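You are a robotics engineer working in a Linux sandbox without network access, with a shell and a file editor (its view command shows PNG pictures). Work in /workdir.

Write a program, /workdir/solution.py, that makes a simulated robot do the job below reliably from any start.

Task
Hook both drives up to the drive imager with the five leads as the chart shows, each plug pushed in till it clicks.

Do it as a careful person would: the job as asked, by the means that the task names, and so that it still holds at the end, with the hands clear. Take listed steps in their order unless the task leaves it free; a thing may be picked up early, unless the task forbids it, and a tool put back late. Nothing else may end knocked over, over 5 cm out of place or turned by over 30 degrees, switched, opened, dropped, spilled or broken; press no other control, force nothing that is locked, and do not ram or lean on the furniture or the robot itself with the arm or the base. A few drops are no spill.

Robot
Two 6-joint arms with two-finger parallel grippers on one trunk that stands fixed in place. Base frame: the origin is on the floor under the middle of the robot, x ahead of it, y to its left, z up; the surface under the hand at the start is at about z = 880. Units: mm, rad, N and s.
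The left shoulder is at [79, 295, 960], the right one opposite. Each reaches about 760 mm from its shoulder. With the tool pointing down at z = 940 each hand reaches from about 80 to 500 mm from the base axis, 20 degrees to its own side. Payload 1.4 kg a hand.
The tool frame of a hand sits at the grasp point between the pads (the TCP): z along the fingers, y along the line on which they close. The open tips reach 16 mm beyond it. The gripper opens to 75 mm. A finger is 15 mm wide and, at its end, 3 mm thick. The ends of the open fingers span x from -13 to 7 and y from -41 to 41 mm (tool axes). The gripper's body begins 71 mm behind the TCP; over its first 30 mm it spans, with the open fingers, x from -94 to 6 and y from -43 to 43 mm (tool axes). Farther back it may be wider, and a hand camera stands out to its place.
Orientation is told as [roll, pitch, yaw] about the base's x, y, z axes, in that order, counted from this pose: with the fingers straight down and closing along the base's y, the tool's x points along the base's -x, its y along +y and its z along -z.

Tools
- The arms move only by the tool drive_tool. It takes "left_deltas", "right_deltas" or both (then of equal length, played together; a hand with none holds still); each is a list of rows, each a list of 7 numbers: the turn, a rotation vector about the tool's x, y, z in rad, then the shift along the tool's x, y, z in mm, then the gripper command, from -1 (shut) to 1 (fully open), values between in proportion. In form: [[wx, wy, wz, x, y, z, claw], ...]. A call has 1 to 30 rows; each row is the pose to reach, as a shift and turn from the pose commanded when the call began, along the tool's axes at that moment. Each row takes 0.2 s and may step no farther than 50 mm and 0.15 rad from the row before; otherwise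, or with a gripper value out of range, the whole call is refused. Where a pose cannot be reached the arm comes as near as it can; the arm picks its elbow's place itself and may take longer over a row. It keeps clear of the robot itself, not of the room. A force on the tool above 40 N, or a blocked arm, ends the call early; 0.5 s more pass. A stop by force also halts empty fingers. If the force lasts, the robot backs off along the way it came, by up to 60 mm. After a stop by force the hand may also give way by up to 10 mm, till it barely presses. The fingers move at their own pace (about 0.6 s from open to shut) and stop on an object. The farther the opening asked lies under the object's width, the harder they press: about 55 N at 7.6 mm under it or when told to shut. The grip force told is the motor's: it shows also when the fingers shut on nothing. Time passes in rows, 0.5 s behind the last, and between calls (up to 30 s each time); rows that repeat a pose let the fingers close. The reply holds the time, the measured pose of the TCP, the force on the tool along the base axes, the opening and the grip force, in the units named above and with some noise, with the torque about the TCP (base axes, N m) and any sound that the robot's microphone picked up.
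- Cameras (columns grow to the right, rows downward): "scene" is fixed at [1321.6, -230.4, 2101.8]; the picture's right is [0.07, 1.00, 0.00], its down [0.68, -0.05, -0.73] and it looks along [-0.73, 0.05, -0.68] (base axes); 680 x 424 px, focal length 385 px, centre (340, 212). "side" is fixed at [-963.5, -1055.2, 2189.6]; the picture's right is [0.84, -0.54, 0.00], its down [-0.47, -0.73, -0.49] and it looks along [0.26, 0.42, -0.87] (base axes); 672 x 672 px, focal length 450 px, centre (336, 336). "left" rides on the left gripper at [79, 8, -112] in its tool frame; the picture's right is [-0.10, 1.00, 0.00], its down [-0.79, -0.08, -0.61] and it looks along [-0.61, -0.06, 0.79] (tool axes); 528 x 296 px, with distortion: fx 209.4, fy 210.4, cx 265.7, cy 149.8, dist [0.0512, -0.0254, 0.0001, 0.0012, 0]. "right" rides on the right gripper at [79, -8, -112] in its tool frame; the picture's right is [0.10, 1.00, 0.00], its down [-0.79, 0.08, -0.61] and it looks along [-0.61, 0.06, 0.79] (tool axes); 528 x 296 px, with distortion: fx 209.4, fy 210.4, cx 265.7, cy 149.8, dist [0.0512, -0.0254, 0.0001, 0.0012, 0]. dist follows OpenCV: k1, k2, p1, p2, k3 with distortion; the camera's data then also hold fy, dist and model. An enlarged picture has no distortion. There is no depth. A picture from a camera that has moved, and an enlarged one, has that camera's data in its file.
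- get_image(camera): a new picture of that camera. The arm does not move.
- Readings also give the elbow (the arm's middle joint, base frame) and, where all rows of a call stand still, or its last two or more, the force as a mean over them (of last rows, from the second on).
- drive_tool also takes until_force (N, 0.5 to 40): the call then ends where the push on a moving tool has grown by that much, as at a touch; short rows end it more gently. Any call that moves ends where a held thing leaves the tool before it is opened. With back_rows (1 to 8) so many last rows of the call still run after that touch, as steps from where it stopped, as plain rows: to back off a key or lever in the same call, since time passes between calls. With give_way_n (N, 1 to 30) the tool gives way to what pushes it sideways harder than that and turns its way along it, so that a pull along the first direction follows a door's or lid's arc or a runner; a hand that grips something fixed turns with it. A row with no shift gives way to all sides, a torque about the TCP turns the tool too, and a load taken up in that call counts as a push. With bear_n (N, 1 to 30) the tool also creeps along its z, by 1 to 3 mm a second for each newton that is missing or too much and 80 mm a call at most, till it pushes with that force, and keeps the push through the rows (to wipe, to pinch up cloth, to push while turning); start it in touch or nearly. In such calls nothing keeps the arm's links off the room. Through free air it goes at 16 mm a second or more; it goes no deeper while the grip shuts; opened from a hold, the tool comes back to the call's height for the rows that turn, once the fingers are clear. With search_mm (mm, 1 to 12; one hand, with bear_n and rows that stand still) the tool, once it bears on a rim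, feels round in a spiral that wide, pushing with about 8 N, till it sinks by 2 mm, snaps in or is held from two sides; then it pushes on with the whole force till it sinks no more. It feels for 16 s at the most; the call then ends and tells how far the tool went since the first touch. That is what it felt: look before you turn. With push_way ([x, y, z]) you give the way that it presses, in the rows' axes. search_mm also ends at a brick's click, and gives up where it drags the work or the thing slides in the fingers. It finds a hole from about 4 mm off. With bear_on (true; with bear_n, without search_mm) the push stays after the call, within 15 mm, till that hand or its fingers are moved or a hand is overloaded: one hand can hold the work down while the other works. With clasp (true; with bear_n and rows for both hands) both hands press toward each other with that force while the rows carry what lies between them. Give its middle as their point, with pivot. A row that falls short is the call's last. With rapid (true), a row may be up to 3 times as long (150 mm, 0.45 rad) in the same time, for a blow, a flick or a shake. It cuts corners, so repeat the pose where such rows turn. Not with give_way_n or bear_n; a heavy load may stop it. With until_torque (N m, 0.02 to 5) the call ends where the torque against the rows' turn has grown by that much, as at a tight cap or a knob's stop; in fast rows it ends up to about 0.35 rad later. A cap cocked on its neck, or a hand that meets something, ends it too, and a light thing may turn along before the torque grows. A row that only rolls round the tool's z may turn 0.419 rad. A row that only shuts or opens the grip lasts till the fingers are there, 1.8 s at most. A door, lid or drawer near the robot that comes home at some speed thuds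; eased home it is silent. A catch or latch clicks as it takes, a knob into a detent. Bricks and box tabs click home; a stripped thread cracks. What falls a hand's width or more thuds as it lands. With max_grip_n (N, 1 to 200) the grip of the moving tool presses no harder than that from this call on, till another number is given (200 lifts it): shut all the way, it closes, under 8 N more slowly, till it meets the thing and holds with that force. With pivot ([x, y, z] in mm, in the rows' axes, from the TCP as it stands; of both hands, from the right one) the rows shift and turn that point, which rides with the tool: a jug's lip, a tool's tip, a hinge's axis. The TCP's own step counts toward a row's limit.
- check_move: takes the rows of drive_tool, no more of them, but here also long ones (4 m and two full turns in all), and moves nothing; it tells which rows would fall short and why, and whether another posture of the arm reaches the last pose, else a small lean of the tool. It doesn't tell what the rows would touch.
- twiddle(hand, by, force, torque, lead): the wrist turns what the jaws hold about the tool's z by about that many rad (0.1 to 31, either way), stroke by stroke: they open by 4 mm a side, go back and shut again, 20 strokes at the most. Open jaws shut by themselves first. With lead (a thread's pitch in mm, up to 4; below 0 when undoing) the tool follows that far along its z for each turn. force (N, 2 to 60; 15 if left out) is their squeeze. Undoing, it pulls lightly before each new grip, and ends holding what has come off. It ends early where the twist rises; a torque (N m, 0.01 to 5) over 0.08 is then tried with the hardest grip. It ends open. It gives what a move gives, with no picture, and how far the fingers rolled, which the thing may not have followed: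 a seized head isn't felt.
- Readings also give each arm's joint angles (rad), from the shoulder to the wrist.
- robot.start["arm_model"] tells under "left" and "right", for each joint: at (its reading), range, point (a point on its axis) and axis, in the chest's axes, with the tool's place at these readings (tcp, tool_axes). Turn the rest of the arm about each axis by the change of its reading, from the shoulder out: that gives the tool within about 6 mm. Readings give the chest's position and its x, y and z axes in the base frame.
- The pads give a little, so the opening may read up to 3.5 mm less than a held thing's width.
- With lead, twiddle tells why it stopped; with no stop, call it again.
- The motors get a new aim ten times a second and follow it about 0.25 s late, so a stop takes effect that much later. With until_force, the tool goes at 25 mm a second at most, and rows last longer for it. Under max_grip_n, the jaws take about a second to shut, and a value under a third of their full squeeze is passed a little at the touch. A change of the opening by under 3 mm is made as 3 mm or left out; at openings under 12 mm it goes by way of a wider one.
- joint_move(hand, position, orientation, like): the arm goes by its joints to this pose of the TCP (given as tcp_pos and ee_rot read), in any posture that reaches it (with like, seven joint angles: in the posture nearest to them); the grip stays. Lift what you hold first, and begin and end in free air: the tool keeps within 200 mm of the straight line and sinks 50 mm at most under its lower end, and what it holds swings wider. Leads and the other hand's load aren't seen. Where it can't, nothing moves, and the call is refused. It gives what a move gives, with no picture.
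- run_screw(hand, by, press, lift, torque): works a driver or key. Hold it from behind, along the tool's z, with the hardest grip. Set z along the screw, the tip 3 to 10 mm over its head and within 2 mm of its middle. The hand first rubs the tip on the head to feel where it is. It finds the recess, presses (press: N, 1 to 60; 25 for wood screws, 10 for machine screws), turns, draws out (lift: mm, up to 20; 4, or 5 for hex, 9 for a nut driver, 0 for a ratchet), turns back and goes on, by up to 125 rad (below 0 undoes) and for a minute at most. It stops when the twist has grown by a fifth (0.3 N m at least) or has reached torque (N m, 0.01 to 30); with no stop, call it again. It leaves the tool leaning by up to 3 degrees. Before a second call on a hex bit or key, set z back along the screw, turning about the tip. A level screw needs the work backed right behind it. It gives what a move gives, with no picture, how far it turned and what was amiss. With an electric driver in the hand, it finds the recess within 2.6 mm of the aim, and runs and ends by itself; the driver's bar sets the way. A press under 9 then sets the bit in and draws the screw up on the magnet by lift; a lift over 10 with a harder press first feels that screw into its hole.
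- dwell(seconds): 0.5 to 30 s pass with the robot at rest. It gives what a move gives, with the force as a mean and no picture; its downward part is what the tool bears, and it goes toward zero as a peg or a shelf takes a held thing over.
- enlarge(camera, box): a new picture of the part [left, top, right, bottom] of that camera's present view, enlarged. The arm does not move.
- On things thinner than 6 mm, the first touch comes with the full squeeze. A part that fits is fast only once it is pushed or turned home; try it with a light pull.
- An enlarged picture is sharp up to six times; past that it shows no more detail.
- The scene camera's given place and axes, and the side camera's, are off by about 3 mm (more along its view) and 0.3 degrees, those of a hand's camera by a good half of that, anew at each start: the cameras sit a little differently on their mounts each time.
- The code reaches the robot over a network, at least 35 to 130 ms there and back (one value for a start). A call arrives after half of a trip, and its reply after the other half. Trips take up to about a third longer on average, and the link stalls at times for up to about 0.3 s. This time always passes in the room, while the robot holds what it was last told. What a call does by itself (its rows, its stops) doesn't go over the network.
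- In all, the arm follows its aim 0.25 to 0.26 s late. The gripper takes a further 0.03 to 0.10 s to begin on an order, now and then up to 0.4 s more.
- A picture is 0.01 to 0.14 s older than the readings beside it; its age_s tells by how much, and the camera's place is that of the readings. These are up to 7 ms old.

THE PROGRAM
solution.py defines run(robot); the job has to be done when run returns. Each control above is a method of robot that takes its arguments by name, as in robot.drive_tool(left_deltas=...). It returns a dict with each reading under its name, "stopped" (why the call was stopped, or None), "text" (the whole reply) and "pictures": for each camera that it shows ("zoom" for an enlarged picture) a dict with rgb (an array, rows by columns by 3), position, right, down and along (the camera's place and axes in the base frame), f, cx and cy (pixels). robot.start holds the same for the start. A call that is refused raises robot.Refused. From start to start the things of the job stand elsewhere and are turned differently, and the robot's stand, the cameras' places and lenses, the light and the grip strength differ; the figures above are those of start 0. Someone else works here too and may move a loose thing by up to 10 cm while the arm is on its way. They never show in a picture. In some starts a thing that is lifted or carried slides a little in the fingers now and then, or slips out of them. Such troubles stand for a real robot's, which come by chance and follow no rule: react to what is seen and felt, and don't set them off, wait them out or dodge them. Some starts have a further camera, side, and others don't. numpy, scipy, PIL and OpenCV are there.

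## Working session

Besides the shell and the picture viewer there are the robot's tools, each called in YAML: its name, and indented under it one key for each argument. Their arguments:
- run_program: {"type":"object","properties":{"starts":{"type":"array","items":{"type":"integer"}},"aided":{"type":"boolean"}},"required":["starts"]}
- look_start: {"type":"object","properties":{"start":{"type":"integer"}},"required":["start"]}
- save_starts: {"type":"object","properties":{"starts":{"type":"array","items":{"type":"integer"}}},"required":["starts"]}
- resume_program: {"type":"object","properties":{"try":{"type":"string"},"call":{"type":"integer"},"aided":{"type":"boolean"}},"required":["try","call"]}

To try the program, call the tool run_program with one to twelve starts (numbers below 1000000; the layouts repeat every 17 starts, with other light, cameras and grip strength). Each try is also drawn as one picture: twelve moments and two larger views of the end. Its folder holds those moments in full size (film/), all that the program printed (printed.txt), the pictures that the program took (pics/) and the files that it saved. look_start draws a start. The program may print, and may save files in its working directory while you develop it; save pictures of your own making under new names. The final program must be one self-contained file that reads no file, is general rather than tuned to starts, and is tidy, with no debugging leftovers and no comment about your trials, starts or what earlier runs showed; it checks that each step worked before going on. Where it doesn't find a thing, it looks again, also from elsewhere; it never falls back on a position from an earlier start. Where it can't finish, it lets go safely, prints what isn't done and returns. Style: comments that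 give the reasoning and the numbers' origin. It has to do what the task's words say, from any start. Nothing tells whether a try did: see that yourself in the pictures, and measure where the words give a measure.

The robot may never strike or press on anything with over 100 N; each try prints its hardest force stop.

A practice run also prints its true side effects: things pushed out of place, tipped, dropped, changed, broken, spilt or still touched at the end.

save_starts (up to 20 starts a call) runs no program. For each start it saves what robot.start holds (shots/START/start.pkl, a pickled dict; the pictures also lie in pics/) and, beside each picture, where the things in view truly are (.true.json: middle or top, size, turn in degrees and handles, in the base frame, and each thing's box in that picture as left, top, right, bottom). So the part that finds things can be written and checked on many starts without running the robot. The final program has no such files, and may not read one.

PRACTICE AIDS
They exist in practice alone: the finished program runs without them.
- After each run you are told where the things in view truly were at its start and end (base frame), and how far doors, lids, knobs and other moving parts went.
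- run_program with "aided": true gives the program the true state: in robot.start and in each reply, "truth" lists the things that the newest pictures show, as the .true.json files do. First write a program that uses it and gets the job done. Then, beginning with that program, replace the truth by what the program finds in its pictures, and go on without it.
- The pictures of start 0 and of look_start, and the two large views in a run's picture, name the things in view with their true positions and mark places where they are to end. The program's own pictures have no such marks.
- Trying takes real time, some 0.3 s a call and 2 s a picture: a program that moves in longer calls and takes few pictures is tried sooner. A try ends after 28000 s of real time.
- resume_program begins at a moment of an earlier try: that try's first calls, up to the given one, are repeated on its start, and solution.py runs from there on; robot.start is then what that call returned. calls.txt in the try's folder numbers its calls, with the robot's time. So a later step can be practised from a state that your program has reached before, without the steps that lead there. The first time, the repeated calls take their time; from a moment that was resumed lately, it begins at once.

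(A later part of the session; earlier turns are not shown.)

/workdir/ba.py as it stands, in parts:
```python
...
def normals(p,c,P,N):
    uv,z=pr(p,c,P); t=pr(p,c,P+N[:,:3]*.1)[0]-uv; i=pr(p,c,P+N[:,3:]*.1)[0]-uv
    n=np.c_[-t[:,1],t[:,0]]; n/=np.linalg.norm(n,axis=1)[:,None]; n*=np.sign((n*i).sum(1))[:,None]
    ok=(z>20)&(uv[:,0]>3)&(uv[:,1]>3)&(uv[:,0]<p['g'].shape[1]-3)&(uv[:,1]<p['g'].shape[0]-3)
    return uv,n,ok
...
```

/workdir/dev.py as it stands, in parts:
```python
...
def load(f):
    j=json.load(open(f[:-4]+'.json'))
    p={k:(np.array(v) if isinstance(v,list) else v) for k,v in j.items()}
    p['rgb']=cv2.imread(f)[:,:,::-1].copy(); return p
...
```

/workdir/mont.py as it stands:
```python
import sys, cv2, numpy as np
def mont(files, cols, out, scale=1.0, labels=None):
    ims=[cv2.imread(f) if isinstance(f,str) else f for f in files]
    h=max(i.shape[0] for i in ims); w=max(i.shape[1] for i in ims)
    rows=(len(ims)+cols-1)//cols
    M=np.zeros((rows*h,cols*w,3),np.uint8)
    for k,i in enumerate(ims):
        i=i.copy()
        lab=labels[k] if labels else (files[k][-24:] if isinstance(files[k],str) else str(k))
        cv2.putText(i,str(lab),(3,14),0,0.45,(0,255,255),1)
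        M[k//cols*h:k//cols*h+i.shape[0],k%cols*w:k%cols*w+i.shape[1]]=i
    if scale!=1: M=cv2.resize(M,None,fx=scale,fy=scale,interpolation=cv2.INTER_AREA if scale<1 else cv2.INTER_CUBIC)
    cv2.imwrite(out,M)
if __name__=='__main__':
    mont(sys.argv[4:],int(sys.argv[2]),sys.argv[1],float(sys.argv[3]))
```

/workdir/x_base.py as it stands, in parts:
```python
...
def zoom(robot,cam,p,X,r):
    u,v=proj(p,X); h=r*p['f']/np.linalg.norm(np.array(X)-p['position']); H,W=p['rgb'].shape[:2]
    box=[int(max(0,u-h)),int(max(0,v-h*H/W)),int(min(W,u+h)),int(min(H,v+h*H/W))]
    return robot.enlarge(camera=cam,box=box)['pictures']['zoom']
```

View /workdir/v/a.png

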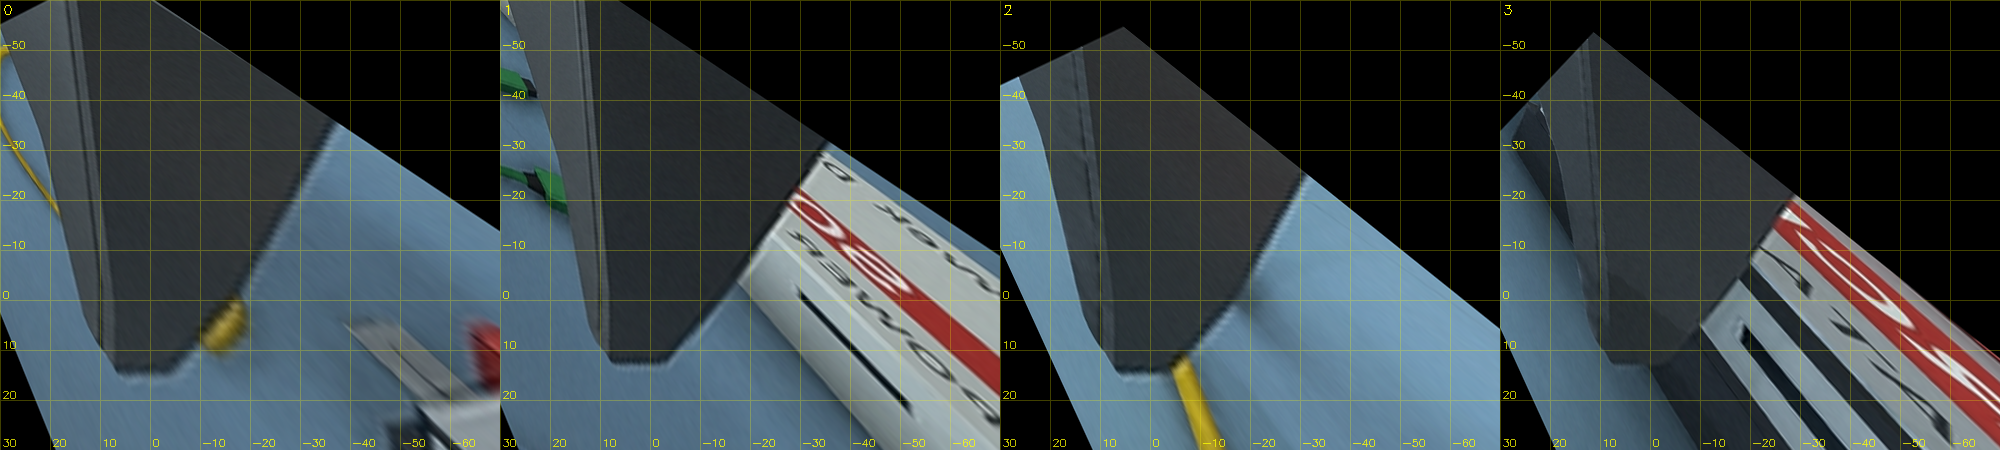

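View /workdir/v/b.png

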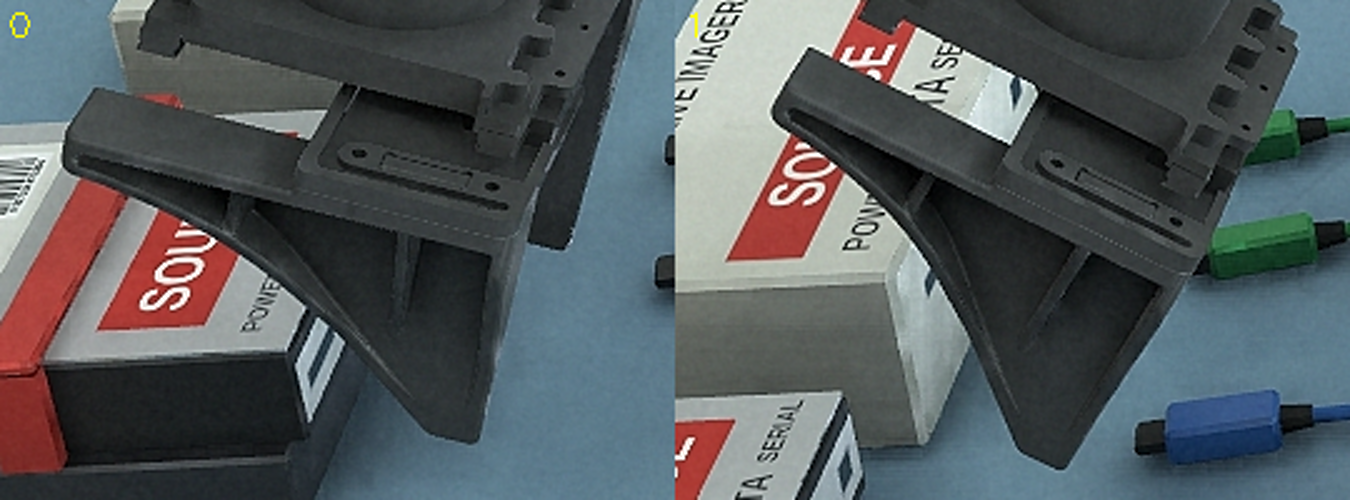

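```bash
cd /workdir; mkdir -p src; cat > src/a_geom.py <<'E'
import cv2
import numpy as np
from scipy import ndimage
from scipy.spatial.transform import Rotation

# ---------------------------------------------------------------- poses (4 x 4, mm)


def pose(rot=np.eye(3), pos=(0, 0, 0)):
    T = np.eye(4)
    T[:3, :3], T[:3, 3] = rot, pos
    return T


def turn(axes, angles):
    return Rotation.from_euler(axes, angles).as_matrix()


def shift(x=0, y=0, z=0):
    return pose(pos=(x, y, z))


def twist(v):
    """The pose that a rotation vector and a shift (6 numbers) stand for."""
    return pose(Rotation.from_rotvec(v[:3]).as_matrix(), v[3:])


def untwist(T):
    return np.r_[Rotation.from_matrix(T[:3, :3]).as_rotvec(), T[:3, 3]]


def inv(T):
    return pose(T[:3, :3].T, -T[:3, :3].T @ T[:3, 3])


def apply(T, points):
    return np.asarray(points, float) @ T[:3, :3].T + T[:3, 3]


def heading(T):
    return np.arctan2(T[1, 0], T[0, 0])


def wrap(angle):
    return (angle + np.pi) % (2 * np.pi) - np.pi


DOWN = np.diag([-1.0, 1.0, -1.0])  # the tool's axes with the fingers straight down


def tool_pose(pos, yaw, tilt):
    """Fingers closing level, leaning forward by tilt, the hand facing yaw."""
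    return pose(turn("ZY", [yaw, -tilt]) @ DOWN, pos)


# ---------------------------------------------------------------- the arm's geometry

# Link lengths from the joint axes in robot.start["arm_model"].
SHOULDER_OUT, UPPER_ARM, FOREARM, WRIST_LINK = 20.0, 264.0, 252.3, 74.0
FOREARM_CRANK = 0.24                     # the elbow reads this with the arm straight
WRIST_IN_TOOL = np.array([-44.1, 0.0, -166.3])


def arm_root(sign):
    return np.array([60.0, 300.0 * sign, 960.0])


def arm_frames(sign, q):
    """The tool's pose, and a point and the direction of each joint's axis (base frame)."""
    swing = turn("z", -sign * q[0])
    points = [arm_root(sign), arm_root(sign) + swing[:, 0] * SHOULDER_OUT]
    angles = q[1], q[1] + q[2] - FOREARM_CRANK, q[1] + q[2] + q[3]
    for length, angle in zip((UPPER_ARM, FOREARM, WRIST_LINK), angles):
        points.append(points[-1] + swing @ [length * np.sin(angle), 0, length * np.cos(angle)])
    pitched = swing @ turn("y", angles[2] - np.pi)
    rot = pitched @ turn("XZ", [sign * (q[4] - np.pi / 2), sign * q[5]]) @ DOWN
    axes = [(0, 0, -sign)] + [swing[:, 1]] * 3 + [sign * pitched[:, 0], -sign * rot[:, 2]]
    return pose(rot, points[-1] - rot @ WRIST_IN_TOOL), np.array(points + points[-1:]), np.array(axes)


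def forward(sign, q):
    return arm_frames(sign, q)[0]


def inverse(sign, T):
    """The joint angles for a tool pose, and how far the arm is stretched for it (mm)."""
    wrist = apply(T, WRIST_IN_TOOL) - arm_root(sign)
    swing = np.arctan2(wrist[1], wrist[0])
    pitch, lean, roll = Rotation.from_matrix(turn("z", -swing) @ T[:3, :3] @ DOWN).as_euler("YXZ")
    out = np.hypot(*wrist[:2]) - SHOULDER_OUT + WRIST_LINK * np.sin(pitch)
    up = wrist[2] + WRIST_LINK * np.cos(pitch)
    stretch = np.hypot(out, up)
    bend = np.arccos(np.clip((stretch**2 - UPPER_ARM**2 - FOREARM**2) / (2 * UPPER_ARM * FOREARM), -1, 1))
    lift = np.arctan2(out, up) - np.arctan2(FOREARM * np.sin(bend), UPPER_ARM + FOREARM * np.cos(bend))
    elbow = bend + FOREARM_CRANK
    return np.array([-sign * swing, lift, elbow, np.pi + pitch - lift - elbow,
                     np.pi / 2 + sign * lean, sign * roll]), stretch


def jacobian(sign, q, point):
    """Turn (rad) and shift (mm) of a point that rides on the tool, for each joint's turn."""
    _, points, axes = arm_frames(sign, q)
    return np.c_[axes, np.cross(axes, point - points)].T

E
cat > src/b_view.py <<'E'

# ---------------------------------------------------------------- pictures and edge fitting


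class View:
    """An enlarged (hence undistorted) picture and the pose of its camera."""

    def __init__(self, picture, camera):
        self.rgb = picture["rgb"].astype(np.float32)
        self.f, self.centre = picture["f"], np.array([picture["cx"], picture["cy"]])
        self.size = np.array(self.rgb.shape[1::-1])
        self.camera = camera

    def pixels(self, in_camera):
        return self.centre + self.f * in_camera[..., :2] / np.maximum(in_camera[..., 2:], 1.0)

    def project(self, points):
        return self.pixels(apply(inv(self.camera), points))

    def inside(self, uv, margin=3):
        return np.all((uv > margin) & (uv < self.size - margin), axis=-1)


def camera_pose(picture):
    axes = np.array([picture["right"], picture["down"], picture["along"]]).T
    return pose(Rotation.from_matrix(axes).as_matrix(), picture["position"])


def sample(image, uv):
    """Bilinear look-up; a pixel's middle lies at a half."""
    return ndimage.map_coordinates(image, [uv[..., 1] - 0.5, uv[..., 0] - 0.5], order=1, mode="nearest")


def find_edges(image, uv, normal, reach):
    """For each point the nearest strong rise of the image along its normal: offset and slope."""
    steps = np.arange(-reach - 1, reach + 1.1, 0.5)
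    profile = sample(image, uv[:, None] + normal[:, None] * steps[:, None])
    slope, steps = profile[:, 2:] - profile[:, :-2], steps[1:-1]
    k = np.clip((slope * np.exp(-0.5 * (steps / reach) ** 2)).argmax(1), 1, len(steps) - 2)
    a, b, c = (slope[np.arange(len(k)), k + i] for i in (-1, 0, 1))
    return steps[k] + 0.5 * np.clip(0.5 * (a - c) / np.minimum(a - 2 * b + c, -1e-6), -1, 1), b


def normal_flow(view, points, normal):
    """Pixels moved along the normal for a small twist of points given in the camera's frame."""
    depth = points[:, 2:]
    grad = view.f / depth * np.c_[normal, -(normal * points[:, :2]).sum(1) / depth[:, 0]]
    return np.c_[np.cross(points, grad), grad]


# ---------------------------------------------------------------- the devices

# The bench frame has its origin on the bench under the middle of the imager's front, x into
# the devices, y to the left, z up. The sizes below were measured by fitting edges in many
# hand-camera pictures at once.
SOCKET_Z, IMAGER_TOP, DRIVE_TOP, DRIVE_Y = 37.5, 55.9, 52.8, 215.0
HOLE = {"power": (20.4, 4.7), "data": (11.7, 4.2), "serial": (8.7, 7.2)}
SOCKETS = {
    "source power": DRIVE_Y + 34, "source data": DRIVE_Y - 5, "source serial": DRIVE_Y - 38,
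    "imager source power": 90, "imager source data": 43, "imager source serial": 3,
    "imager target power": -45, "imager target data": -92,
    "target power": -DRIVE_Y + 30, "target data": -DRIVE_Y - 14}


def device_edges():
    """Points on the devices' sharp edges, the edges' directions and the way to the lighter side."""
    rows = []

    def line(a, b, lighter):
        a, b = np.array(a, float), np.array(b, float)
        length = np.linalg.norm(b - a)
        for t in np.linspace(1.2, length - 1.2, max(3, int(length / 3))):
            rows.append([*(a + (b - a) * t / length), *((b - a) / length), *lighter])

    def dark_patch(middle, u, v):
        middle, u, v = (np.array(w, float) for w in (middle, u, v))
        for along, across in ((u, v), (u, -v), (v, u), (v, -u)):
            line(middle + across - along, middle + across + along, across / np.linalg.norm(across))

    for name, y in SOCKETS.items():
        width, height = HOLE[name.split()[-1]]
        dark_patch((0, y, SOCKET_Z), (0, width / 2, 0), (0, 0, height / 2))
    dark_patch((34.4, 46.6, IMAGER_TOP), (9.5, 0, 0), (0, 64.3, 0))      # SOURCE label
    dark_patch((34.4, -67.3, IMAGER_TOP), (9.5, 0, 0), (0, 43.6, 0))     # TARGET label
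    dark_patch((70.3, -73.3, IMAGER_TOP), (12.7, 0, 0), (0, 35.3, 0))    # display
    line((0, -112, 3.8), (0, 112, 3.8), (0, 0, 1))                       # foot of the white case
    for y in (DRIVE_Y, -DRIVE_Y):
        dark_patch((36.6, y, DRIVE_TOP), (12.85, 0, 0), (0, 40, 0))      # the drive's label
        for z, lighter in ((28.6, 1), (46.9, -1), (DRIVE_TOP, 1)):       # socket plate, lid
            line((0, y - 47, z), (0, y + 47, z), (0, 0, lighter))
    return np.split(np.array(rows), 3, axis=1)


EDGE_AT, EDGE_ALONG, EDGE_LIGHTER = device_edges()


def device_edges_in(view, camera, hidden, margin=3):
    """The device edges that a camera at this pose shows: points in its frame, pixels, normals."""
    to_camera = inv(camera)
    points = apply(to_camera, EDGE_AT)
    uv = view.pixels(points)
    along, lighter = (view.pixels(apply(to_camera, EDGE_AT + 0.1 * d)) - uv
                      for d in (EDGE_ALONG, EDGE_LIGHTER))
    normal = along[:, ::-1] * [1, -1] / (np.linalg.norm(along, axis=1, keepdims=True) + 1e-9)
    normal *= np.sign((normal * lighter).sum(1, keepdims=True))
    facing = np.where(EDGE_AT[:, 0] > 0, camera[2, 3] - EDGE_AT[:, 2], -camera[0, 3])
    keep = (points[:, 2] > 30) & view.inside(uv, margin) & (facing > 0.2 * np.linalg.norm(points, axis=1))
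    if margin > 0:
        keep &= sample(hidden, uv) < 0.5
    return points[keep], uv[keep], normal[keep]


def fit_devices(view, spread, hidden):
    """Refine view.camera on the devices' edges. spread is the covariance of its error (a twist in
    its own frame). Gives the camera's pose, what the edges tell of it (an information matrix) and
    the share of the edges that were found; None if too few are in view."""
    light = cv2.GaussianBlur(view.rgb.min(2), (0, 0), 0.8)
    light = np.sqrt(light) * 16   # evens out the contrast between the white case and the dark drives
    stiffness = np.linalg.inv(spread)
    points, uv, normal = device_edges_in(view, view.camera, hidden)
    if len(uv) < 25:
        return None
    # The expected error is mostly a shift of the picture, so that is searched first.
    flows = [normal_flow(view, points, np.tile(e, (len(uv), 1))) for e in np.eye(2)]
    span = 3 + 3 * np.sqrt(max(np.median(np.einsum("ni,ij,nj->n", J, spread, J)) for J in flows))
    step = max(1.0, span / 25)
    grad_v, grad_u = np.gradient(cv2.GaussianBlur(light, (0, 0), step))
    grad_u, grad_v = grad_u * (1 - hidden), grad_v * (1 - hidden)
    shifts = np.stack(np.meshgrid(*[np.arange(-span, span + 0.1, step)] * 2), -1).reshape(-1, 2)
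    roll_range = 2.5 * np.sqrt(spread[2, 2])
    best = (-np.inf,)
    for roll in np.linspace(-roll_range, roll_range, 1 + 2 * int(roll_range / 0.02)) if roll_range > 0.02 else [0]:
        rolled = view.pixels(points @ turn("z", roll).T)
        u, v = np.clip(rolled[:, None] + shifts, 0, view.size - 1).astype(int).transpose(2, 0, 1)
        rise = grad_u[v, u] * normal[:, :1] + grad_v[v, u] * normal[:, 1:]
        score = np.clip(rise * step, -10, 10).sum(0)
        if score.max() > best[0]:
            best = score.max(), rolled + shifts[score.argmax()] - uv
    J = np.vstack(flows)
    weight = 4.0 / len(J) / step**2
    error = -np.linalg.solve(weight * J.T @ J + stiffness, weight * J.T @ best[1].T.ravel())
    for reach in (4 * step + 2, 2 * step + 3, step + 3, 3, 2.5, 2.5):
        points, uv, normal = device_edges_in(view, view.camera @ twist(error), hidden)
        if len(uv) < 25:
            return None
        offset, slope = find_edges(light, uv, normal, reach)
        J, change = -normal_flow(view, points, normal), np.zeros(6)
        for _ in range(4):
            miss = offset - J @ change
            weight = (slope > 5) / (1 + (miss / (reach / 5)) ** 2) ** 2 / (reach / 3) ** 2
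            told = J.T @ (J * weight[:, None])
            change = np.linalg.solve(told + stiffness, J.T @ (weight * offset) - stiffness @ error)
        error = untwist(twist(error) @ twist(change))
    return view.camera @ twist(error), told, np.mean((slope > 5) & (np.abs(miss) < 0.7))

E
cat > src/c_arm.py <<'E'

# ---------------------------------------------------------------- one arm

# The finger's pad in the tool's x and z, from its outline in the hand camera's picture.
PAD = np.array([(7, 15), (-5, 15), (-15, 2), (-25, -15), (-36, -35), (-94, -62), (10, -62)], float)
LENS = {"f": 209.4, "centre": np.array([265.7, 149.8]), "size": np.array([528, 296])}


class Arm:
    """Moves one hand in the bench frame and learns, from pictures of the devices, how its
    readings differ from where it truly is."""

    def __init__(self, robot, side, origin):
        self.robot, self.side, self.sign = robot, side, 1 if side == "left" else -1
        self.reply = robot.start
        self.told = self.read()
        self.opening = self.reply[side + "_width"]
        self.mount = inv(self.read()) @ camera_pose(robot.start["pictures"][side])
        # Errors of the six joint readings (rad), the bench origin in the base frame and the
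        # camera's error on its mount (mm), with their covariance.
        self.errors = np.r_[np.zeros(6), origin, np.zeros(3)]
        self.spread = np.diag(np.r_[0.03, 0.02, 0.02, 0.05, 0.05, 0.05, 15, 15, 10, 1.5, 1.5, 1.5] ** 2)
        self.local = np.eye(4)

    def get(self, name):
        return np.array(self.reply[f"{self.side}_{name}"])

    def read(self):
        return pose(turn("xyz", self.get("ee_rot")) @ DOWN, self.get("tcp_pos"))

    def true_from(self, read, errors=None):
        errors = self.errors if errors is None else errors
        return shift(*-errors[6:9]) @ forward(self.sign, inverse(self.sign, read)[0] + errors[:6])

    def joints_for(self, tool):
        q, stretch = inverse(self.sign, shift(*self.errors[6:9]) @ tool)
        return q - self.errors[:6], stretch

    def read_for(self, tool):
        return forward(self.sign, self.joints_for(tool)[0])

    def tool(self):
        return self.true_from(self.read())

    def camera_on_tool(self, errors=None):
        return shift(*(self.errors if errors is None else errors)[9:]) @ self.mount

    def drive(self, reads, opening=None, hold=1, speed=1.0, **options):
        """Pass through these poses (as the readings tell them) in straight lines."""
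        opening = self.opening if opening is None else opening
        path, last = [], self.told
        for T in reads:
            step = untwist(inv(last) @ T)
            count = int(np.ceil(max(np.linalg.norm(step[:3]) / 0.12, np.linalg.norm(step[3:]) / 36, 1e-3) / speed))
            path += [last @ twist(step * (k + 1) / count) for k in range(count)]
            last = T
        path += [last] * hold
        for first in range(0, len(path), 30):
            rows = [[*map(float, untwist(inv(self.told) @ T)), float(opening / 37.5 - 1)]
                    for T in path[first:first + 30]]
            self.reply = self.robot.drive_tool(**{self.side + "_deltas": rows}, **options)
            self.told, self.opening = path[first:first + 30][-1], opening
            if self.reply["stopped"]:
                self.told = self.read()
                return False
        return True

    def move(self, *tools, **options):
        return self.drive([self.read_for(T) for T in tools], **options)

    def hidden_by_fingers(self, view):
        mask = np.zeros(view.size[::-1], np.uint8)
        to_camera = inv(self.camera_on_tool())
        for side in (1, -1):
            inner = self.get("width") / 2 - 1.5
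            points = [(x + dx, side * y, z + dz) for x, z in PAD for dx, dz in ((2, 2), (-2, 2))
                      for y in (inner, inner + 6.5 + 0.36 * (15 - z))]
            uv = view.pixels(apply(to_camera, points))
            cv2.fillConvexPoly(mask, cv2.convexHull(np.clip(uv, -9999, 9999).astype(np.int32)), 1)
        return mask.astype(np.float32)

    def look(self, at=None, width=None):
        """A picture of the whole view, or of a patch this wide (mm) round a point."""
        box = np.r_[0, 0, LENS["size"]]
        if at is not None:
            point = apply(inv(self.tool() @ self.camera_on_tool()), at)
            half = LENS["size"] / 2 * np.clip(width * LENS["f"] / point[2] / LENS["size"][0], 1 / 6, 1)
            middle = np.clip(LENS["centre"] + LENS["f"] * point[:2] / point[2], half, LENS["size"] - half)
            box = np.r_[middle - half, middle + half]
        picture = self.robot.enlarge(camera=self.side, box=[int(round(b)) for b in box])["pictures"]["zoom"]
        read = camera_pose(picture) @ inv(self.mount)
        view = View(picture, self.true_from(read) @ self.camera_on_tool())
        view.read = read
        return view

    def calibrate(self, view, hidden=None):
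        """Pin the view to the devices and learn from it. Tells whether they were recognised."""
        def camera(errors):
            return self.true_from(view.read, errors) @ self.camera_on_tool(errors)

        view.camera = camera(self.errors)
        J = np.array([untwist(inv(view.camera) @ camera(self.errors + d)) / 1e-4 for d in np.eye(12) * 1e-4]).T
        # Play and sag in the joints leave about this much that fixed errors don't explain.
        play = np.diag(np.r_[0.004, 0.004, 0.004, 0.8, 0.8, 0.8] ** 2)
        spread = J @ self.spread @ J.T + play
        fingers = self.hidden_by_fingers(view)
        fit = fit_devices(view, spread, fingers if hidden is None else np.maximum(fingers, hidden))
        if fit is None or fit[2] < 0.55:
            log("calibrate failed", fit and fit[2])  #dbg
            return False
        error = untwist(inv(view.camera) @ fit[0])
        gain = self.spread @ J.T @ np.linalg.inv(spread)
        left = np.linalg.inv(np.linalg.inv(spread) + fit[1])
        log("  cal", self.side, np.round(fit[2], 2), np.round(np.degrees(error[:3]), 2), np.round(error[3:], 1))  #dbg
        self.errors = self.errors + gain @ error
        self.spread = self.spread - gain @ (spread - left) @ gain.T
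        view.camera = fit[0]
        return True

E
cat > src/dbg.py <<'E'

import json, pickle, builtins
np.set_printoptions(suppress=True, linewidth=200, precision=2)
def log(*a):
    with open('log.txt','a') as f: builtins.print(*a,file=f)
class Rec:
    def __init__(s,robot): s.robot=robot; s.start=robot.start; s.Refused=robot.Refused; s.n=0
    def __getattr__(s,name):
        def f(**kw):
            r=getattr(s.robot,name)(**kw); s.n+=1; s.last=r
            with open('rec.jsonl','a') as fh:
                fh.write(json.dumps({'n':s.n,'call':name,'kw':kw,'r':{k:v for k,v in r.items() if k not in('pictures','text')},'text':r['text'][:300]},default=lambda o:o.tolist())+'\n')
            return r
        return f
def state(A,tag=''):
    T=A.tool(); e=Rotation.from_matrix(T[:3,:3]@DOWN).as_euler('ZYX',degrees=True)
    q=inverse(A.sign,A.read())[0]; qt=inverse(A.sign,A.told)[0]
    extra={k:v for k,v in A.reply.items() if not k.startswith(('left','right','chest','pictures','text','clock','stopped','truth','arm_model'))}
    log(A.robot.n,tag,A.side,T[:3,3].round(1),e.round(1),'cmd-read',(A.told-A.read())[:3,3].round(1),'dq',np.round((qt-q)*1000).astype(int),'F',A.get('wrist_force'),'M',A.get('ft_torque'),'w',A.get('width'),A.get('finger_force'),A.reply['stopped'] or '',extra or '')
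def outside(robot,X,r,cams=('scene',)):
    for cam in cams:
        p=robot.start['pictures'][cam] if cam in robot.start['pictures'] else robot.get_image(camera=cam)['pictures'][cam]
        d=np.array(X,float)-p['position']; u,v=p['cx']+p['f']*(d@p['right'])/(d@p['along']), p['cy']+p['f']*(d@p['down'])/(d@p['along'])
        h=r*p['f']/np.linalg.norm(d); H,W=p['rgb'].shape[:2]
        robot.enlarge(camera=cam,box=[int(max(0,u-h)),int(max(0,v-h*H/W)),int(min(W,u+h)),int(min(H,v+h*H/W))])
E
cat > x1.py <<'E'
def run(robot):
    robot=Rec(robot); O=np.array([530,-85,740.])
    L=Arm(robot,'left',O); R=Arm(robot,'right',O)
    R.move(tool_pose((-280,-250,250),0,0.3))
    for p,yaw,t in (((-80,150,180),0,0.4),((-50,220,110),0.2,0.6),((-50,60,110),-0.3,0.6),((-60,130,70),0,0.5)):
        L.move(tool_pose(p,yaw,t)); v=L.look((10,p[1],40),330); L.calibrate(v); log(L.errors)
    # blue plug
    a=np.radians(9); t=0.5; c=np.array([454,39,745.5])-O; u=np.array([np.cos(a),np.sin(a),0])
    G=tool_pose(c-7*u+[0,0,11.5],a,t)
    L.move(shift(z=30)@G,opening=35); state(L,'hover'); L.look(c,90)
    L.move(G,speed=0.3); state(L,'down'); L.look(c,90)
    L.move(shift(z=-3)@G,speed=0.3); state(L,'down3')
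    L.move(shift(z=-6)@G,speed=0.3); state(L,'down6')
    L.move(shift(z=-1)@G,speed=0.3); state(L,'down1')
    L.drive([L.told],opening=0,hold=3); state(L,'shut'); L.look(c,90); outside(robot,c+O,120)
    L.move(shift(z=32)@G); state(L,'up'); L.look(c+[0,0,32],70)
    # against the blank face, to feel the stiffness
    G=tool_pose((-29-10,108,37.5+11.5),0,t)
    L.move(G); state(L,'front'); v=L.look((0,108,37),150); L.calibrate(v); outside(robot,O+(-60,108,20),200)
    for k in range(1,9):
        L.move(shift(x=6+k*5)@G,speed=0.2,hold=2); state(L,f'push{k}')
        if k%4==0: v=L.look((0,108,37),150); fit=fit_devices(v,np.diag([.03]*3+[4]*3)**2,L.hidden_by_fingers(v)); log(fit and (fit[2],untwist(inv(v.camera)@fit[0])*[57,57,57,1,1,1]))
    L.move(G,speed=0.3); state(L,'back'); v=L.look((0,108,37),150); L.calibrate(v)
    L.drive([L.told],hold=15,bear_n=15,push_way=[float(x) for x in G[0,:3]]); state(L,'bear'); log(L.reply['text'][:400]); v=L.look((0,108,37),150)
    L.drive([L.told],hold=2); state(L,'after')
E
cat src/a_geom.py src/b_view.py src/c_arm.py src/dbg.py x1.py > solution.py
```

```text
(no output)
```

run_program:
  starts: [2]

```text
start 2: the program ran to its end; ended at 35 s after 39 calls; force stops 0; side effects: wrig blue data b is still touched; picture: runs/007_start2/film.png
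truly, at the start (base frame, mm): red data lead middle [400.0, -205.0, 743.0]; red data plug middle [495.0, -220.0, 745.0], turned -116.0 degrees; red data plug middle [471.0, -271.0, 745.0], turned -116.0 degrees; yellow power lead middle [520.0, 244.0, 743.0]; yellow power plug middle [601.0, 297.0, 745.0], turned -74.0 degrees; yellow power plug middle [616.0, 243.0, 745.0], turned -74.0 degrees; green serial lead middle [378.0, -95.0, 743.0]; green serial plug middle [460.0, -44.0, 745.0], turned -75.0 degrees; green serial plug middle [474.0, -99.0, 745.0], turned -75.0 degrees; yellow power lead middle [559.0, -458.0, 743.0]; yellow power plug middle [654.0, -437.0, 745.0], turned -94.0 degrees; yellow power plug middle [650.0, -493.0, 745.0], turned -94.0 degrees; blue data lead middle [358.0, 52.0, 743.0]; blue data plug middle [445.0, 94.0, 745.0], turned -81.0 degrees; blue data plug middle [454.0, 39.0, 745.0], turned -81.0 degrees; plug-in power module middle [370.0, 473.0, 763.0], turned -90.0 degrees
truly, at the end (base frame, mm): red data lead middle [400.0, -205.0, 743.0]; red data plug middle [495.0, -220.0, 745.0], turned -116.0 degrees; red data plug middle [471.0, -271.0, 745.0], turned -116.0 degrees; yellow power lead middle [520.0, 244.0, 743.0]; yellow power plug middle [601.0, 297.0, 745.0], turned -74.0 degrees; yellow power plug middle [616.0, 243.0, 745.0], turned -74.0 degrees; green serial lead middle [378.0, -95.0, 743.0]; green serial plug middle [460.0, -44.0, 745.0], turned -75.0 degrees; green serial plug middle [474.0, -99.0, 745.0], turned -75.0 degrees; yellow power lead middle [559.0, -458.0, 743.0]; yellow power plug middle [654.0, -437.0, 745.0], turned -94.0 degrees; yellow power plug middle [650.0, -493.0, 745.0], turned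 -94.0 degrees; blue data lead middle [393.0, 30.0, 751.0]; blue data plug middle [447.0, 95.0, 745.0], turned -70.0 degrees; blue data plug middle [508.0, 24.0, 765.0], turned -93.0 degrees; hook-up chart middle [830.0, -212.0, 873.0], turned -92.0 degrees
```

```bash
cd /workdir; d=$(ls -d runs/* | tail -1); echo $d; cat $d/log.txt;  cd $d/pics; python3 /workdir/mont.py /workdir/v/a.png 3 0.9 $(ls *zoom.png | tail -n +5)
```

```text
runs/007_start2
  cal left 0.99 [ 3.24 -0.22  3.28] [10.7  3.1  5.2]
[ -0.     0.01   0.01   0.05   0.    -0.04 516.73 -84.42 738.08  -0.14  -0.01   0.01]
  cal left 0.88 [ 0.05 -0.03 -0.01] [-0.8  0.2  2.1]
[  0.     0.01  -0.     0.06   0.01  -0.03 513.98 -86.8  741.36  -0.02  -0.15   0.21]
  cal left 0.98 [0.22 0.17 0.36] [ 1.9 -0.2  2.1]
[ -0.01   0.    -0.01   0.07   0.    -0.04 515.77 -81.54 742.5    0.83   0.03  -0.01]
  cal left 0.92 [0.08 0.02 0.14] [ 0.2 -0.   0.3]
[ -0.01   0.    -0.01   0.07   0.    -0.04 515.63 -81.57 742.67   0.78   0.02  -0.01]
10 hover left [-81.9 121.4  50.2] [  9.2 -28.7  -0.6] cmd-read [-1.   1.5 -3.4] dq [ 1  7  2 -1  6  1] F [0.2 0.  0.5] M [-0.02  0.05 -0.03] w 35.1 0.0  
12 down left [-82.8 122.2  18.2] [  9.3 -28.7  -0.6] cmd-read [-0.1  0.7 -1.4] dq [ 1  6 -7  8  5 -1] F [0.1 0.8 0.3] M [0.01 0.   0.  ] w 35.1 0.1  
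14 down3 left [-82.7 122.4  17.9] [  9.3 -28.7  -0.6] cmd-read [-0.2  0.5 -4.1] dq [ 1 13 -6  0  6 -1] F [-0.7  0.9  2.7] M [0.02 0.05 0.  ] w 35.1 0.1  
15 down6 left [-82.5 122.5  17.7] [  9.3 -28.7  -0.6] cmd-read [-0.4  0.3 -6.9] dq [ 2 19 -4 -7  6  0] F [-2.5  1.4  2.7] M [0.04 0.05 0.09] w 35.1 0.0  
16 down1 left [-82.3 122.7  18.2] [  9.3 -28.7  -0.6] cmd-read [-0.6  0.1 -2.4] dq [ 3  9 -6  6  6  0] F [0.5 0.  0.2] M [0.04 0.02 0.01] w 35.1 0.1  
17 shut left [-82.4 122.9  18.1] [  9.2 -28.9  -0.3] cmd-read [-0.5  0.  -2.2] dq [ 1  8 -6  5  0  0] F [-1.2 -0.1  0.7] M [ 0.03  0.02 -0.01] w 14.3 59.3  
20 up left [-86.1 125.1  45.3] [  8.8 -28.4   0.3] cmd-read [ 3.1 -2.2  3.8] dq [  0   0 -16   9   0   0] F [ 0.   0.  -0.2] M [-0.01 -0.02  0.  ] w 14.3 59.4  
22 front left [-39.7 108.2  50. ] [  0.2 -29.2  -0.2] cmd-read [ 0.7 -0.2 -1.1] dq [ -2  10 -17  15  -5  -2] F [-1.1  1.  -0.2] M [-0.02 -0.03 -0.01] w 14.0 58.7  
  cal left 0.81 [-0.   -0.03  0.1 ] [0.5 0.1 0.4]
25 push1 left [-27.6 107.   50.2] [  0.2 -29.   -0.2] cmd-read [-0.3  1.  -1.3] dq [-2  4 -4  7 -2 -3] F [-0.3  1.1  0. ] M [0.02 0.   0.  ] w 14.0 58.9  
26 push2 left [-26.2 107.4  47.2] [ -0.1 -28.3   0. ] cmd-read [3.3 0.6 1.8] dq [-4  2 -9  1  2 -3] F [-1.7  2.3  0.2] M [ 0.   -0.04  0.02] w 14.0 59.3  
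27 push3 left [-25.7 108.1  47. ] [ -0.5 -27.3   0.3] cmd-read [ 7.7 -0.1  2.4] dq [ -6   4 -10 -17   8  -4] F [-2.4  0.9  0.2] M [ 0.01 -0.01  0.01] w 14.0 59.2  
28 push4 left [-25.3 108.1  46.3] [ -0.9 -26.6   0.6] cmd-read [12.3 -0.1  3.3] dq [ -9   8 -17 -26  12  -3] F [-2.7  1.   0. ] M [ 0.02 -0.04  0.03] w 14.0 58.5  
(np.float64(0.8809523809523809), array([ 0.32, -0.1 ,  0.06, -0.57,  0.29, -0.47]))
30 push5 left [-24.8 108.   45.3] [ -1.1 -25.5   0.9] cmd-read [16.7  0.1  4.5] dq [-12   6 -11 -49  17  -7] F [-4.2  0.6  0.1] M [ 0.02 -0.05  0.09] w 14.0 59.0  
31 push6 left [-24.6 108.1  44.2] [ -1.5 -24.7   1. ] cmd-read [21.5  0.   5.8] dq [-15   9 -20 -58  23  -6] F [-5.1  0.7 -0.2] M [-0.01  0.    0.01] w 14.0 59.1  
32 push7 left [-24.2 108.2  43.3] [ -1.9 -23.7   1.3] cmd-read [26.1 -0.1  7.1] dq [-18   9 -19 -76  29  -7] F [-5.7  1.6  0.2] M [ 0.   -0.02  0.04] w 14.0 59.0  
33 push8 left [-23.6 108.5  43.1] [ -2.3 -22.6   1.6] cmd-read [30.4 -0.4  7.6] dq [-20   8 -13 -99  36  -6] F [-6.9  1.4  1.7] M [0.05 0.   0.05] w 14.0 59.2  
(np.float64(0.8648648648648649), array([ 0.35, -0.28,  0.06, -1.16, -0.2 , -1.21]))
35 back left [-40.2 109.9  44.2] [ -0.3 -28.1   0.4] cmd-read [ 1.2 -1.9  5. ] dq [  2 -10   0  -1   2   3] F [ 0.9 -1.  -0.3] M [-0.01  0.    0.01] w 14.0 58.7  
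  cal left 0.85 [0.15 0.32 0.02] [1.2 0.1 0.6]
37 bear left [-21.3 111.9  39. ] [ -3.5 -17.4   2.2] cmd-read [-18.8  -3.2  12.6] dq [  55 -229  429 -368  105   73] F [-12.4   3.3   3.2] M [0.11 0.06 0.04] w 14.0 58.7  
clock: 34.0
left_tcp_pos: [503.9, 14.0, 784.4]
left_ee_rot: [-0.014, -0.361, -0.014]
left_wrist_force: [-12.4, 3.3, 3.2]
left_mean force: [-10.16, 3.28, 2.17]
left_ft_torque: [0.11, 0.06, 0.04]
left_width: 14.0
left_finger_force: 58.7
left_joint angles: [0.586, 1.033, 0.0, 1.054, 0.74, 1.751, 0.541]
left_elbow: [266.0, 162.9, 1095.0]
right_tcp_pos: [249.0, -332.7, 989.2]
right_ee_rot: [-0.009, -0.
39 after left [-21.3 111.8  39.3] [ -3.5 -17.4   2.2] cmd-read [-18.8  -3.1  12.3] dq [  54 -229  430 -369  105   73] F [-9.   0.9  1.7] M [0.09 0.09 0.08] w 14.0 59.3  
```

View /workdir/v/a.png

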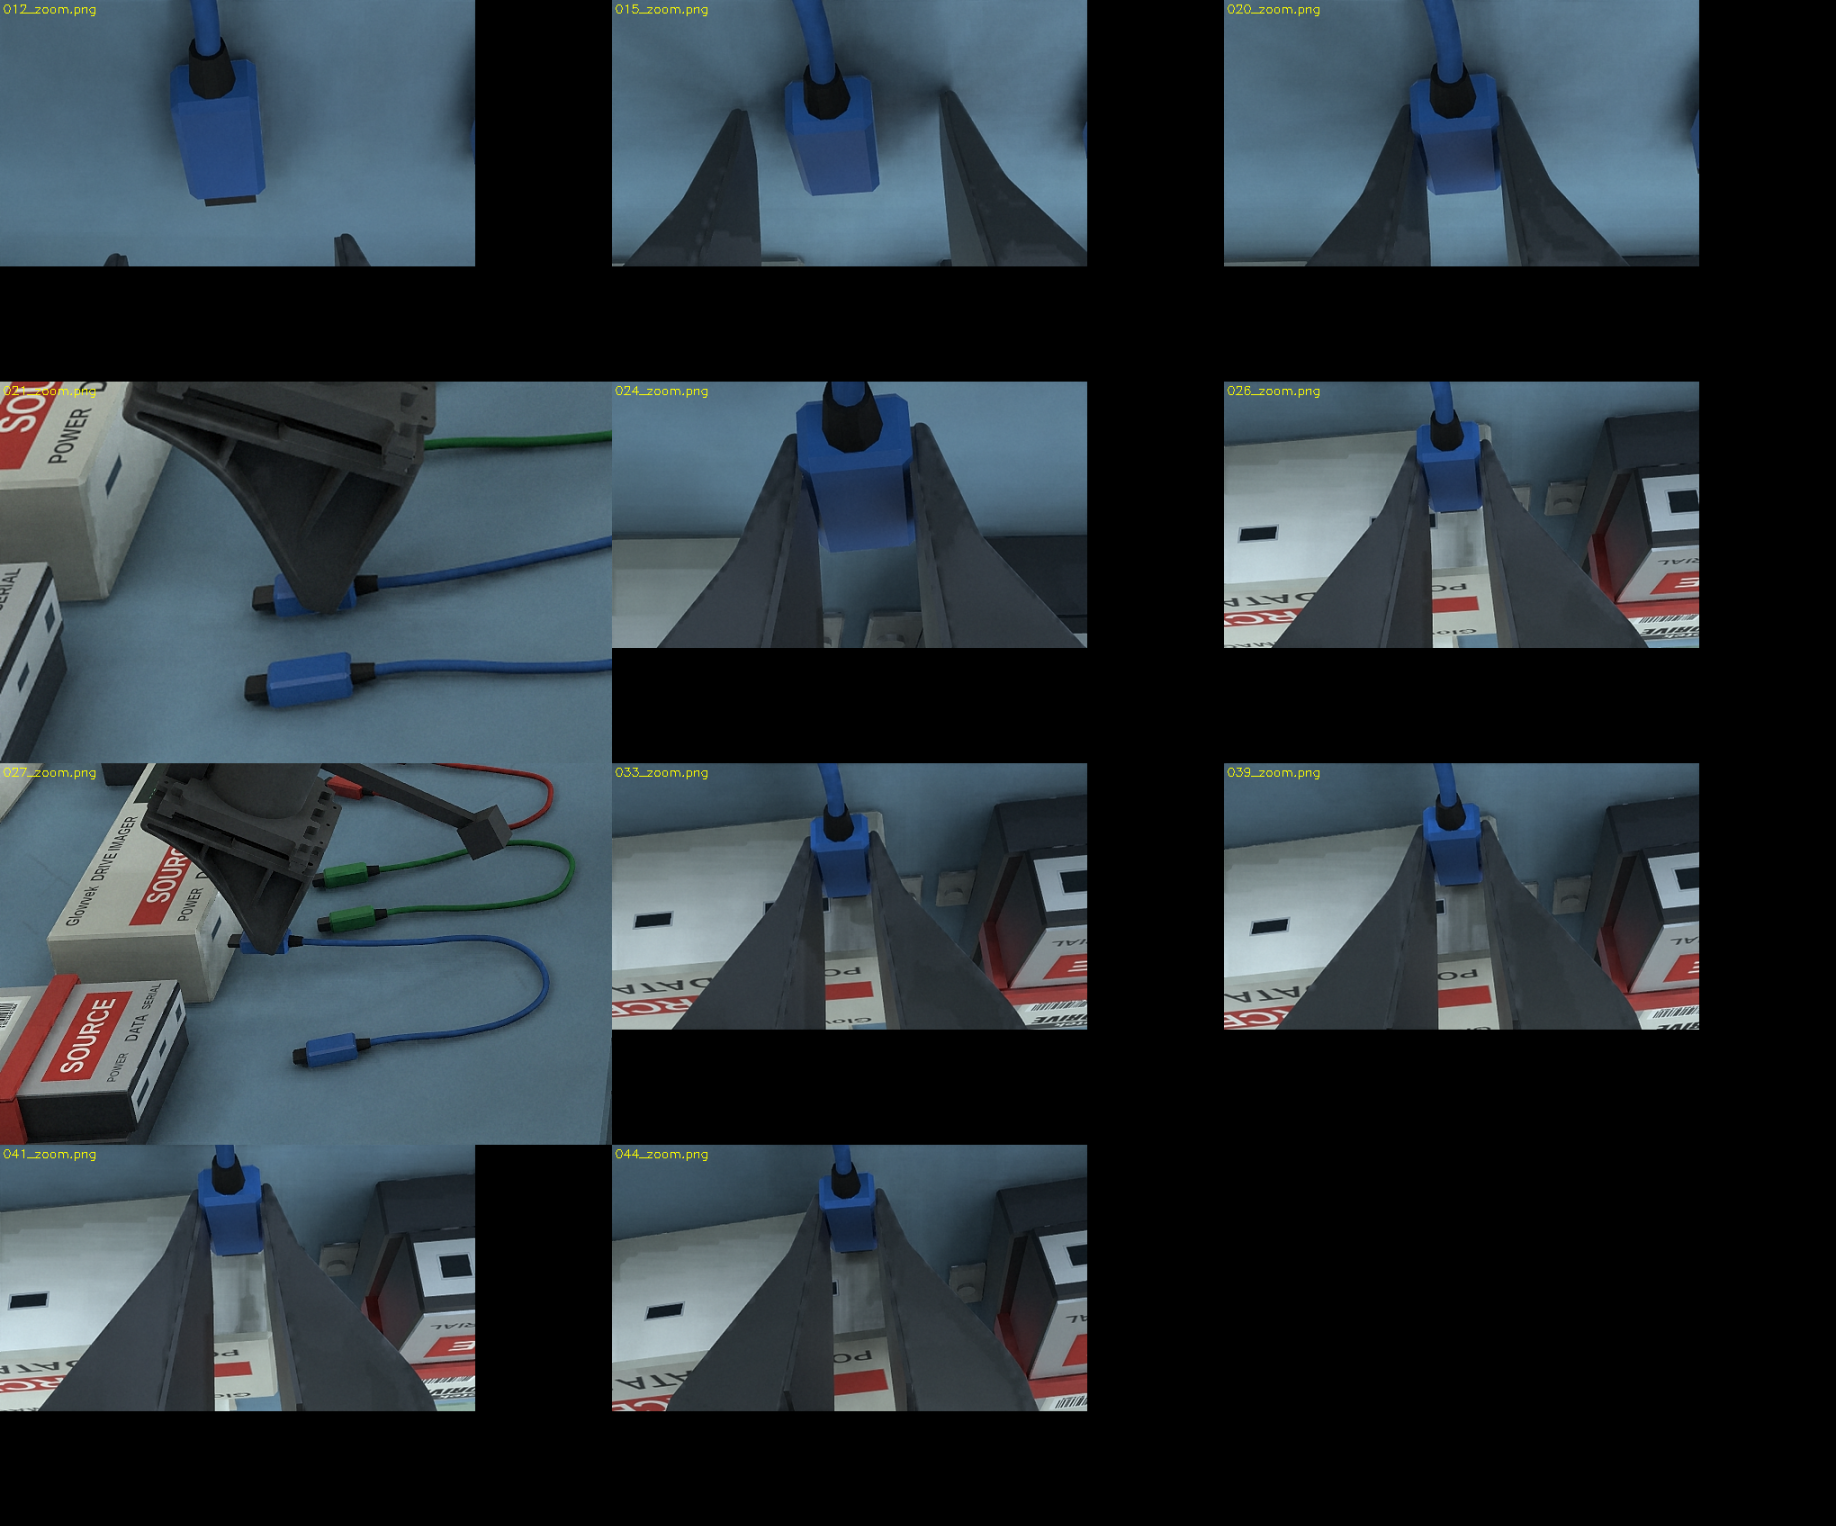

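```bash
cd /workdir; python3 - <<'E'
from dev import *
# log-chroma of the plugs against the bench in every start's hand pictures
np.set_printoptions(precision=2,suppress=True,linewidth=200)
S={k:[] for k in ('red','green','blue','yellow')}; B=[]
plot=np.full((700,700,3),30,np.uint8)
for s in range(17):
  for c in ('left','right'):
    p=load(f'shots/{s}/pics/000_{c}.png'); im=p['rgb'].astype(float)+6
    lc=np.log(im[...,[0,2]]/im[...,1:2])
    m=(lc[...,0]<-.08)&(lc[...,1]>0.05)&(im[...,1]>70); m[130:]=0
    if m.sum()<15000: continue
    b=np.median(lc[m],0); B.append([*b,np.median(im[m][:,1])])
    q=(lc-b)[:130].reshape(-1,2); u=np.clip(350+q*170,0,699).astype(int); plot[u[:,1],u[:,0]]=p['rgb'][:130].reshape(-1,3)[:,::-1]
B=np.array(B); print(B.min(0),B.mean(0),B.max(0),B.std(0))
for k in range(-4,5):
    cv2.line(plot,(350+85*k,0),(350+85*k,699),(90,90,90)); cv2.line(plot,(0,350+85*k),(699,350+85*k),(90,90,90))
plot2=np.full((700,700,3),30,np.uint8)
for f in sorted(glob.glob('runs/006_start2/pics/*zoom.png'))[21:]+glob.glob('runs/007_start2/pics/0[12][0-9]_zoom.png'):
    p=load(f); im=p['rgb'].astype(float)+6; lc=np.log(im[...,[0,2]]/im[...,1:2]); m=(lc[...,0]<-.08)&(lc[...,1]>0.05)&(im[...,1]>70); b=np.median(lc[m],0)
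    if '006' in f: print(b,np.median(im[m][:,1]),end=' ')
    q=(lc-b).reshape(-1,2); u=np.clip(350+q*170,0,699).astype(int); plot2[u[:,1],u[:,0]]=p['rgb'].reshape(-1,3)[:,::-1]
for k in range(-4,5):
    cv2.line(plot2,(350+85*k,0),(350+85*k,699),(90,90,90)); cv2.line(plot2,(0,350+85*k),(699,350+85*k),(90,90,90))
mont([plot,plot2],2,'v/a.png')
E
```

```text
[ -0.28   0.06 101.  ] [ -0.21   0.11 132.46] [ -0.09   0.15 172.  ] [ 0.03  0.03 18.16]
[-0.28  0.15] 131.0 [-0.28  0.15] 132.0 [-0.29  0.15] 113.0 [-0.29  0.16] 114.0 [-0.25  0.12] 126.0 [-0.25  0.12] 117.0 [-0.24  0.12] 114.0 [-0.24  0.12] 130.0 
```

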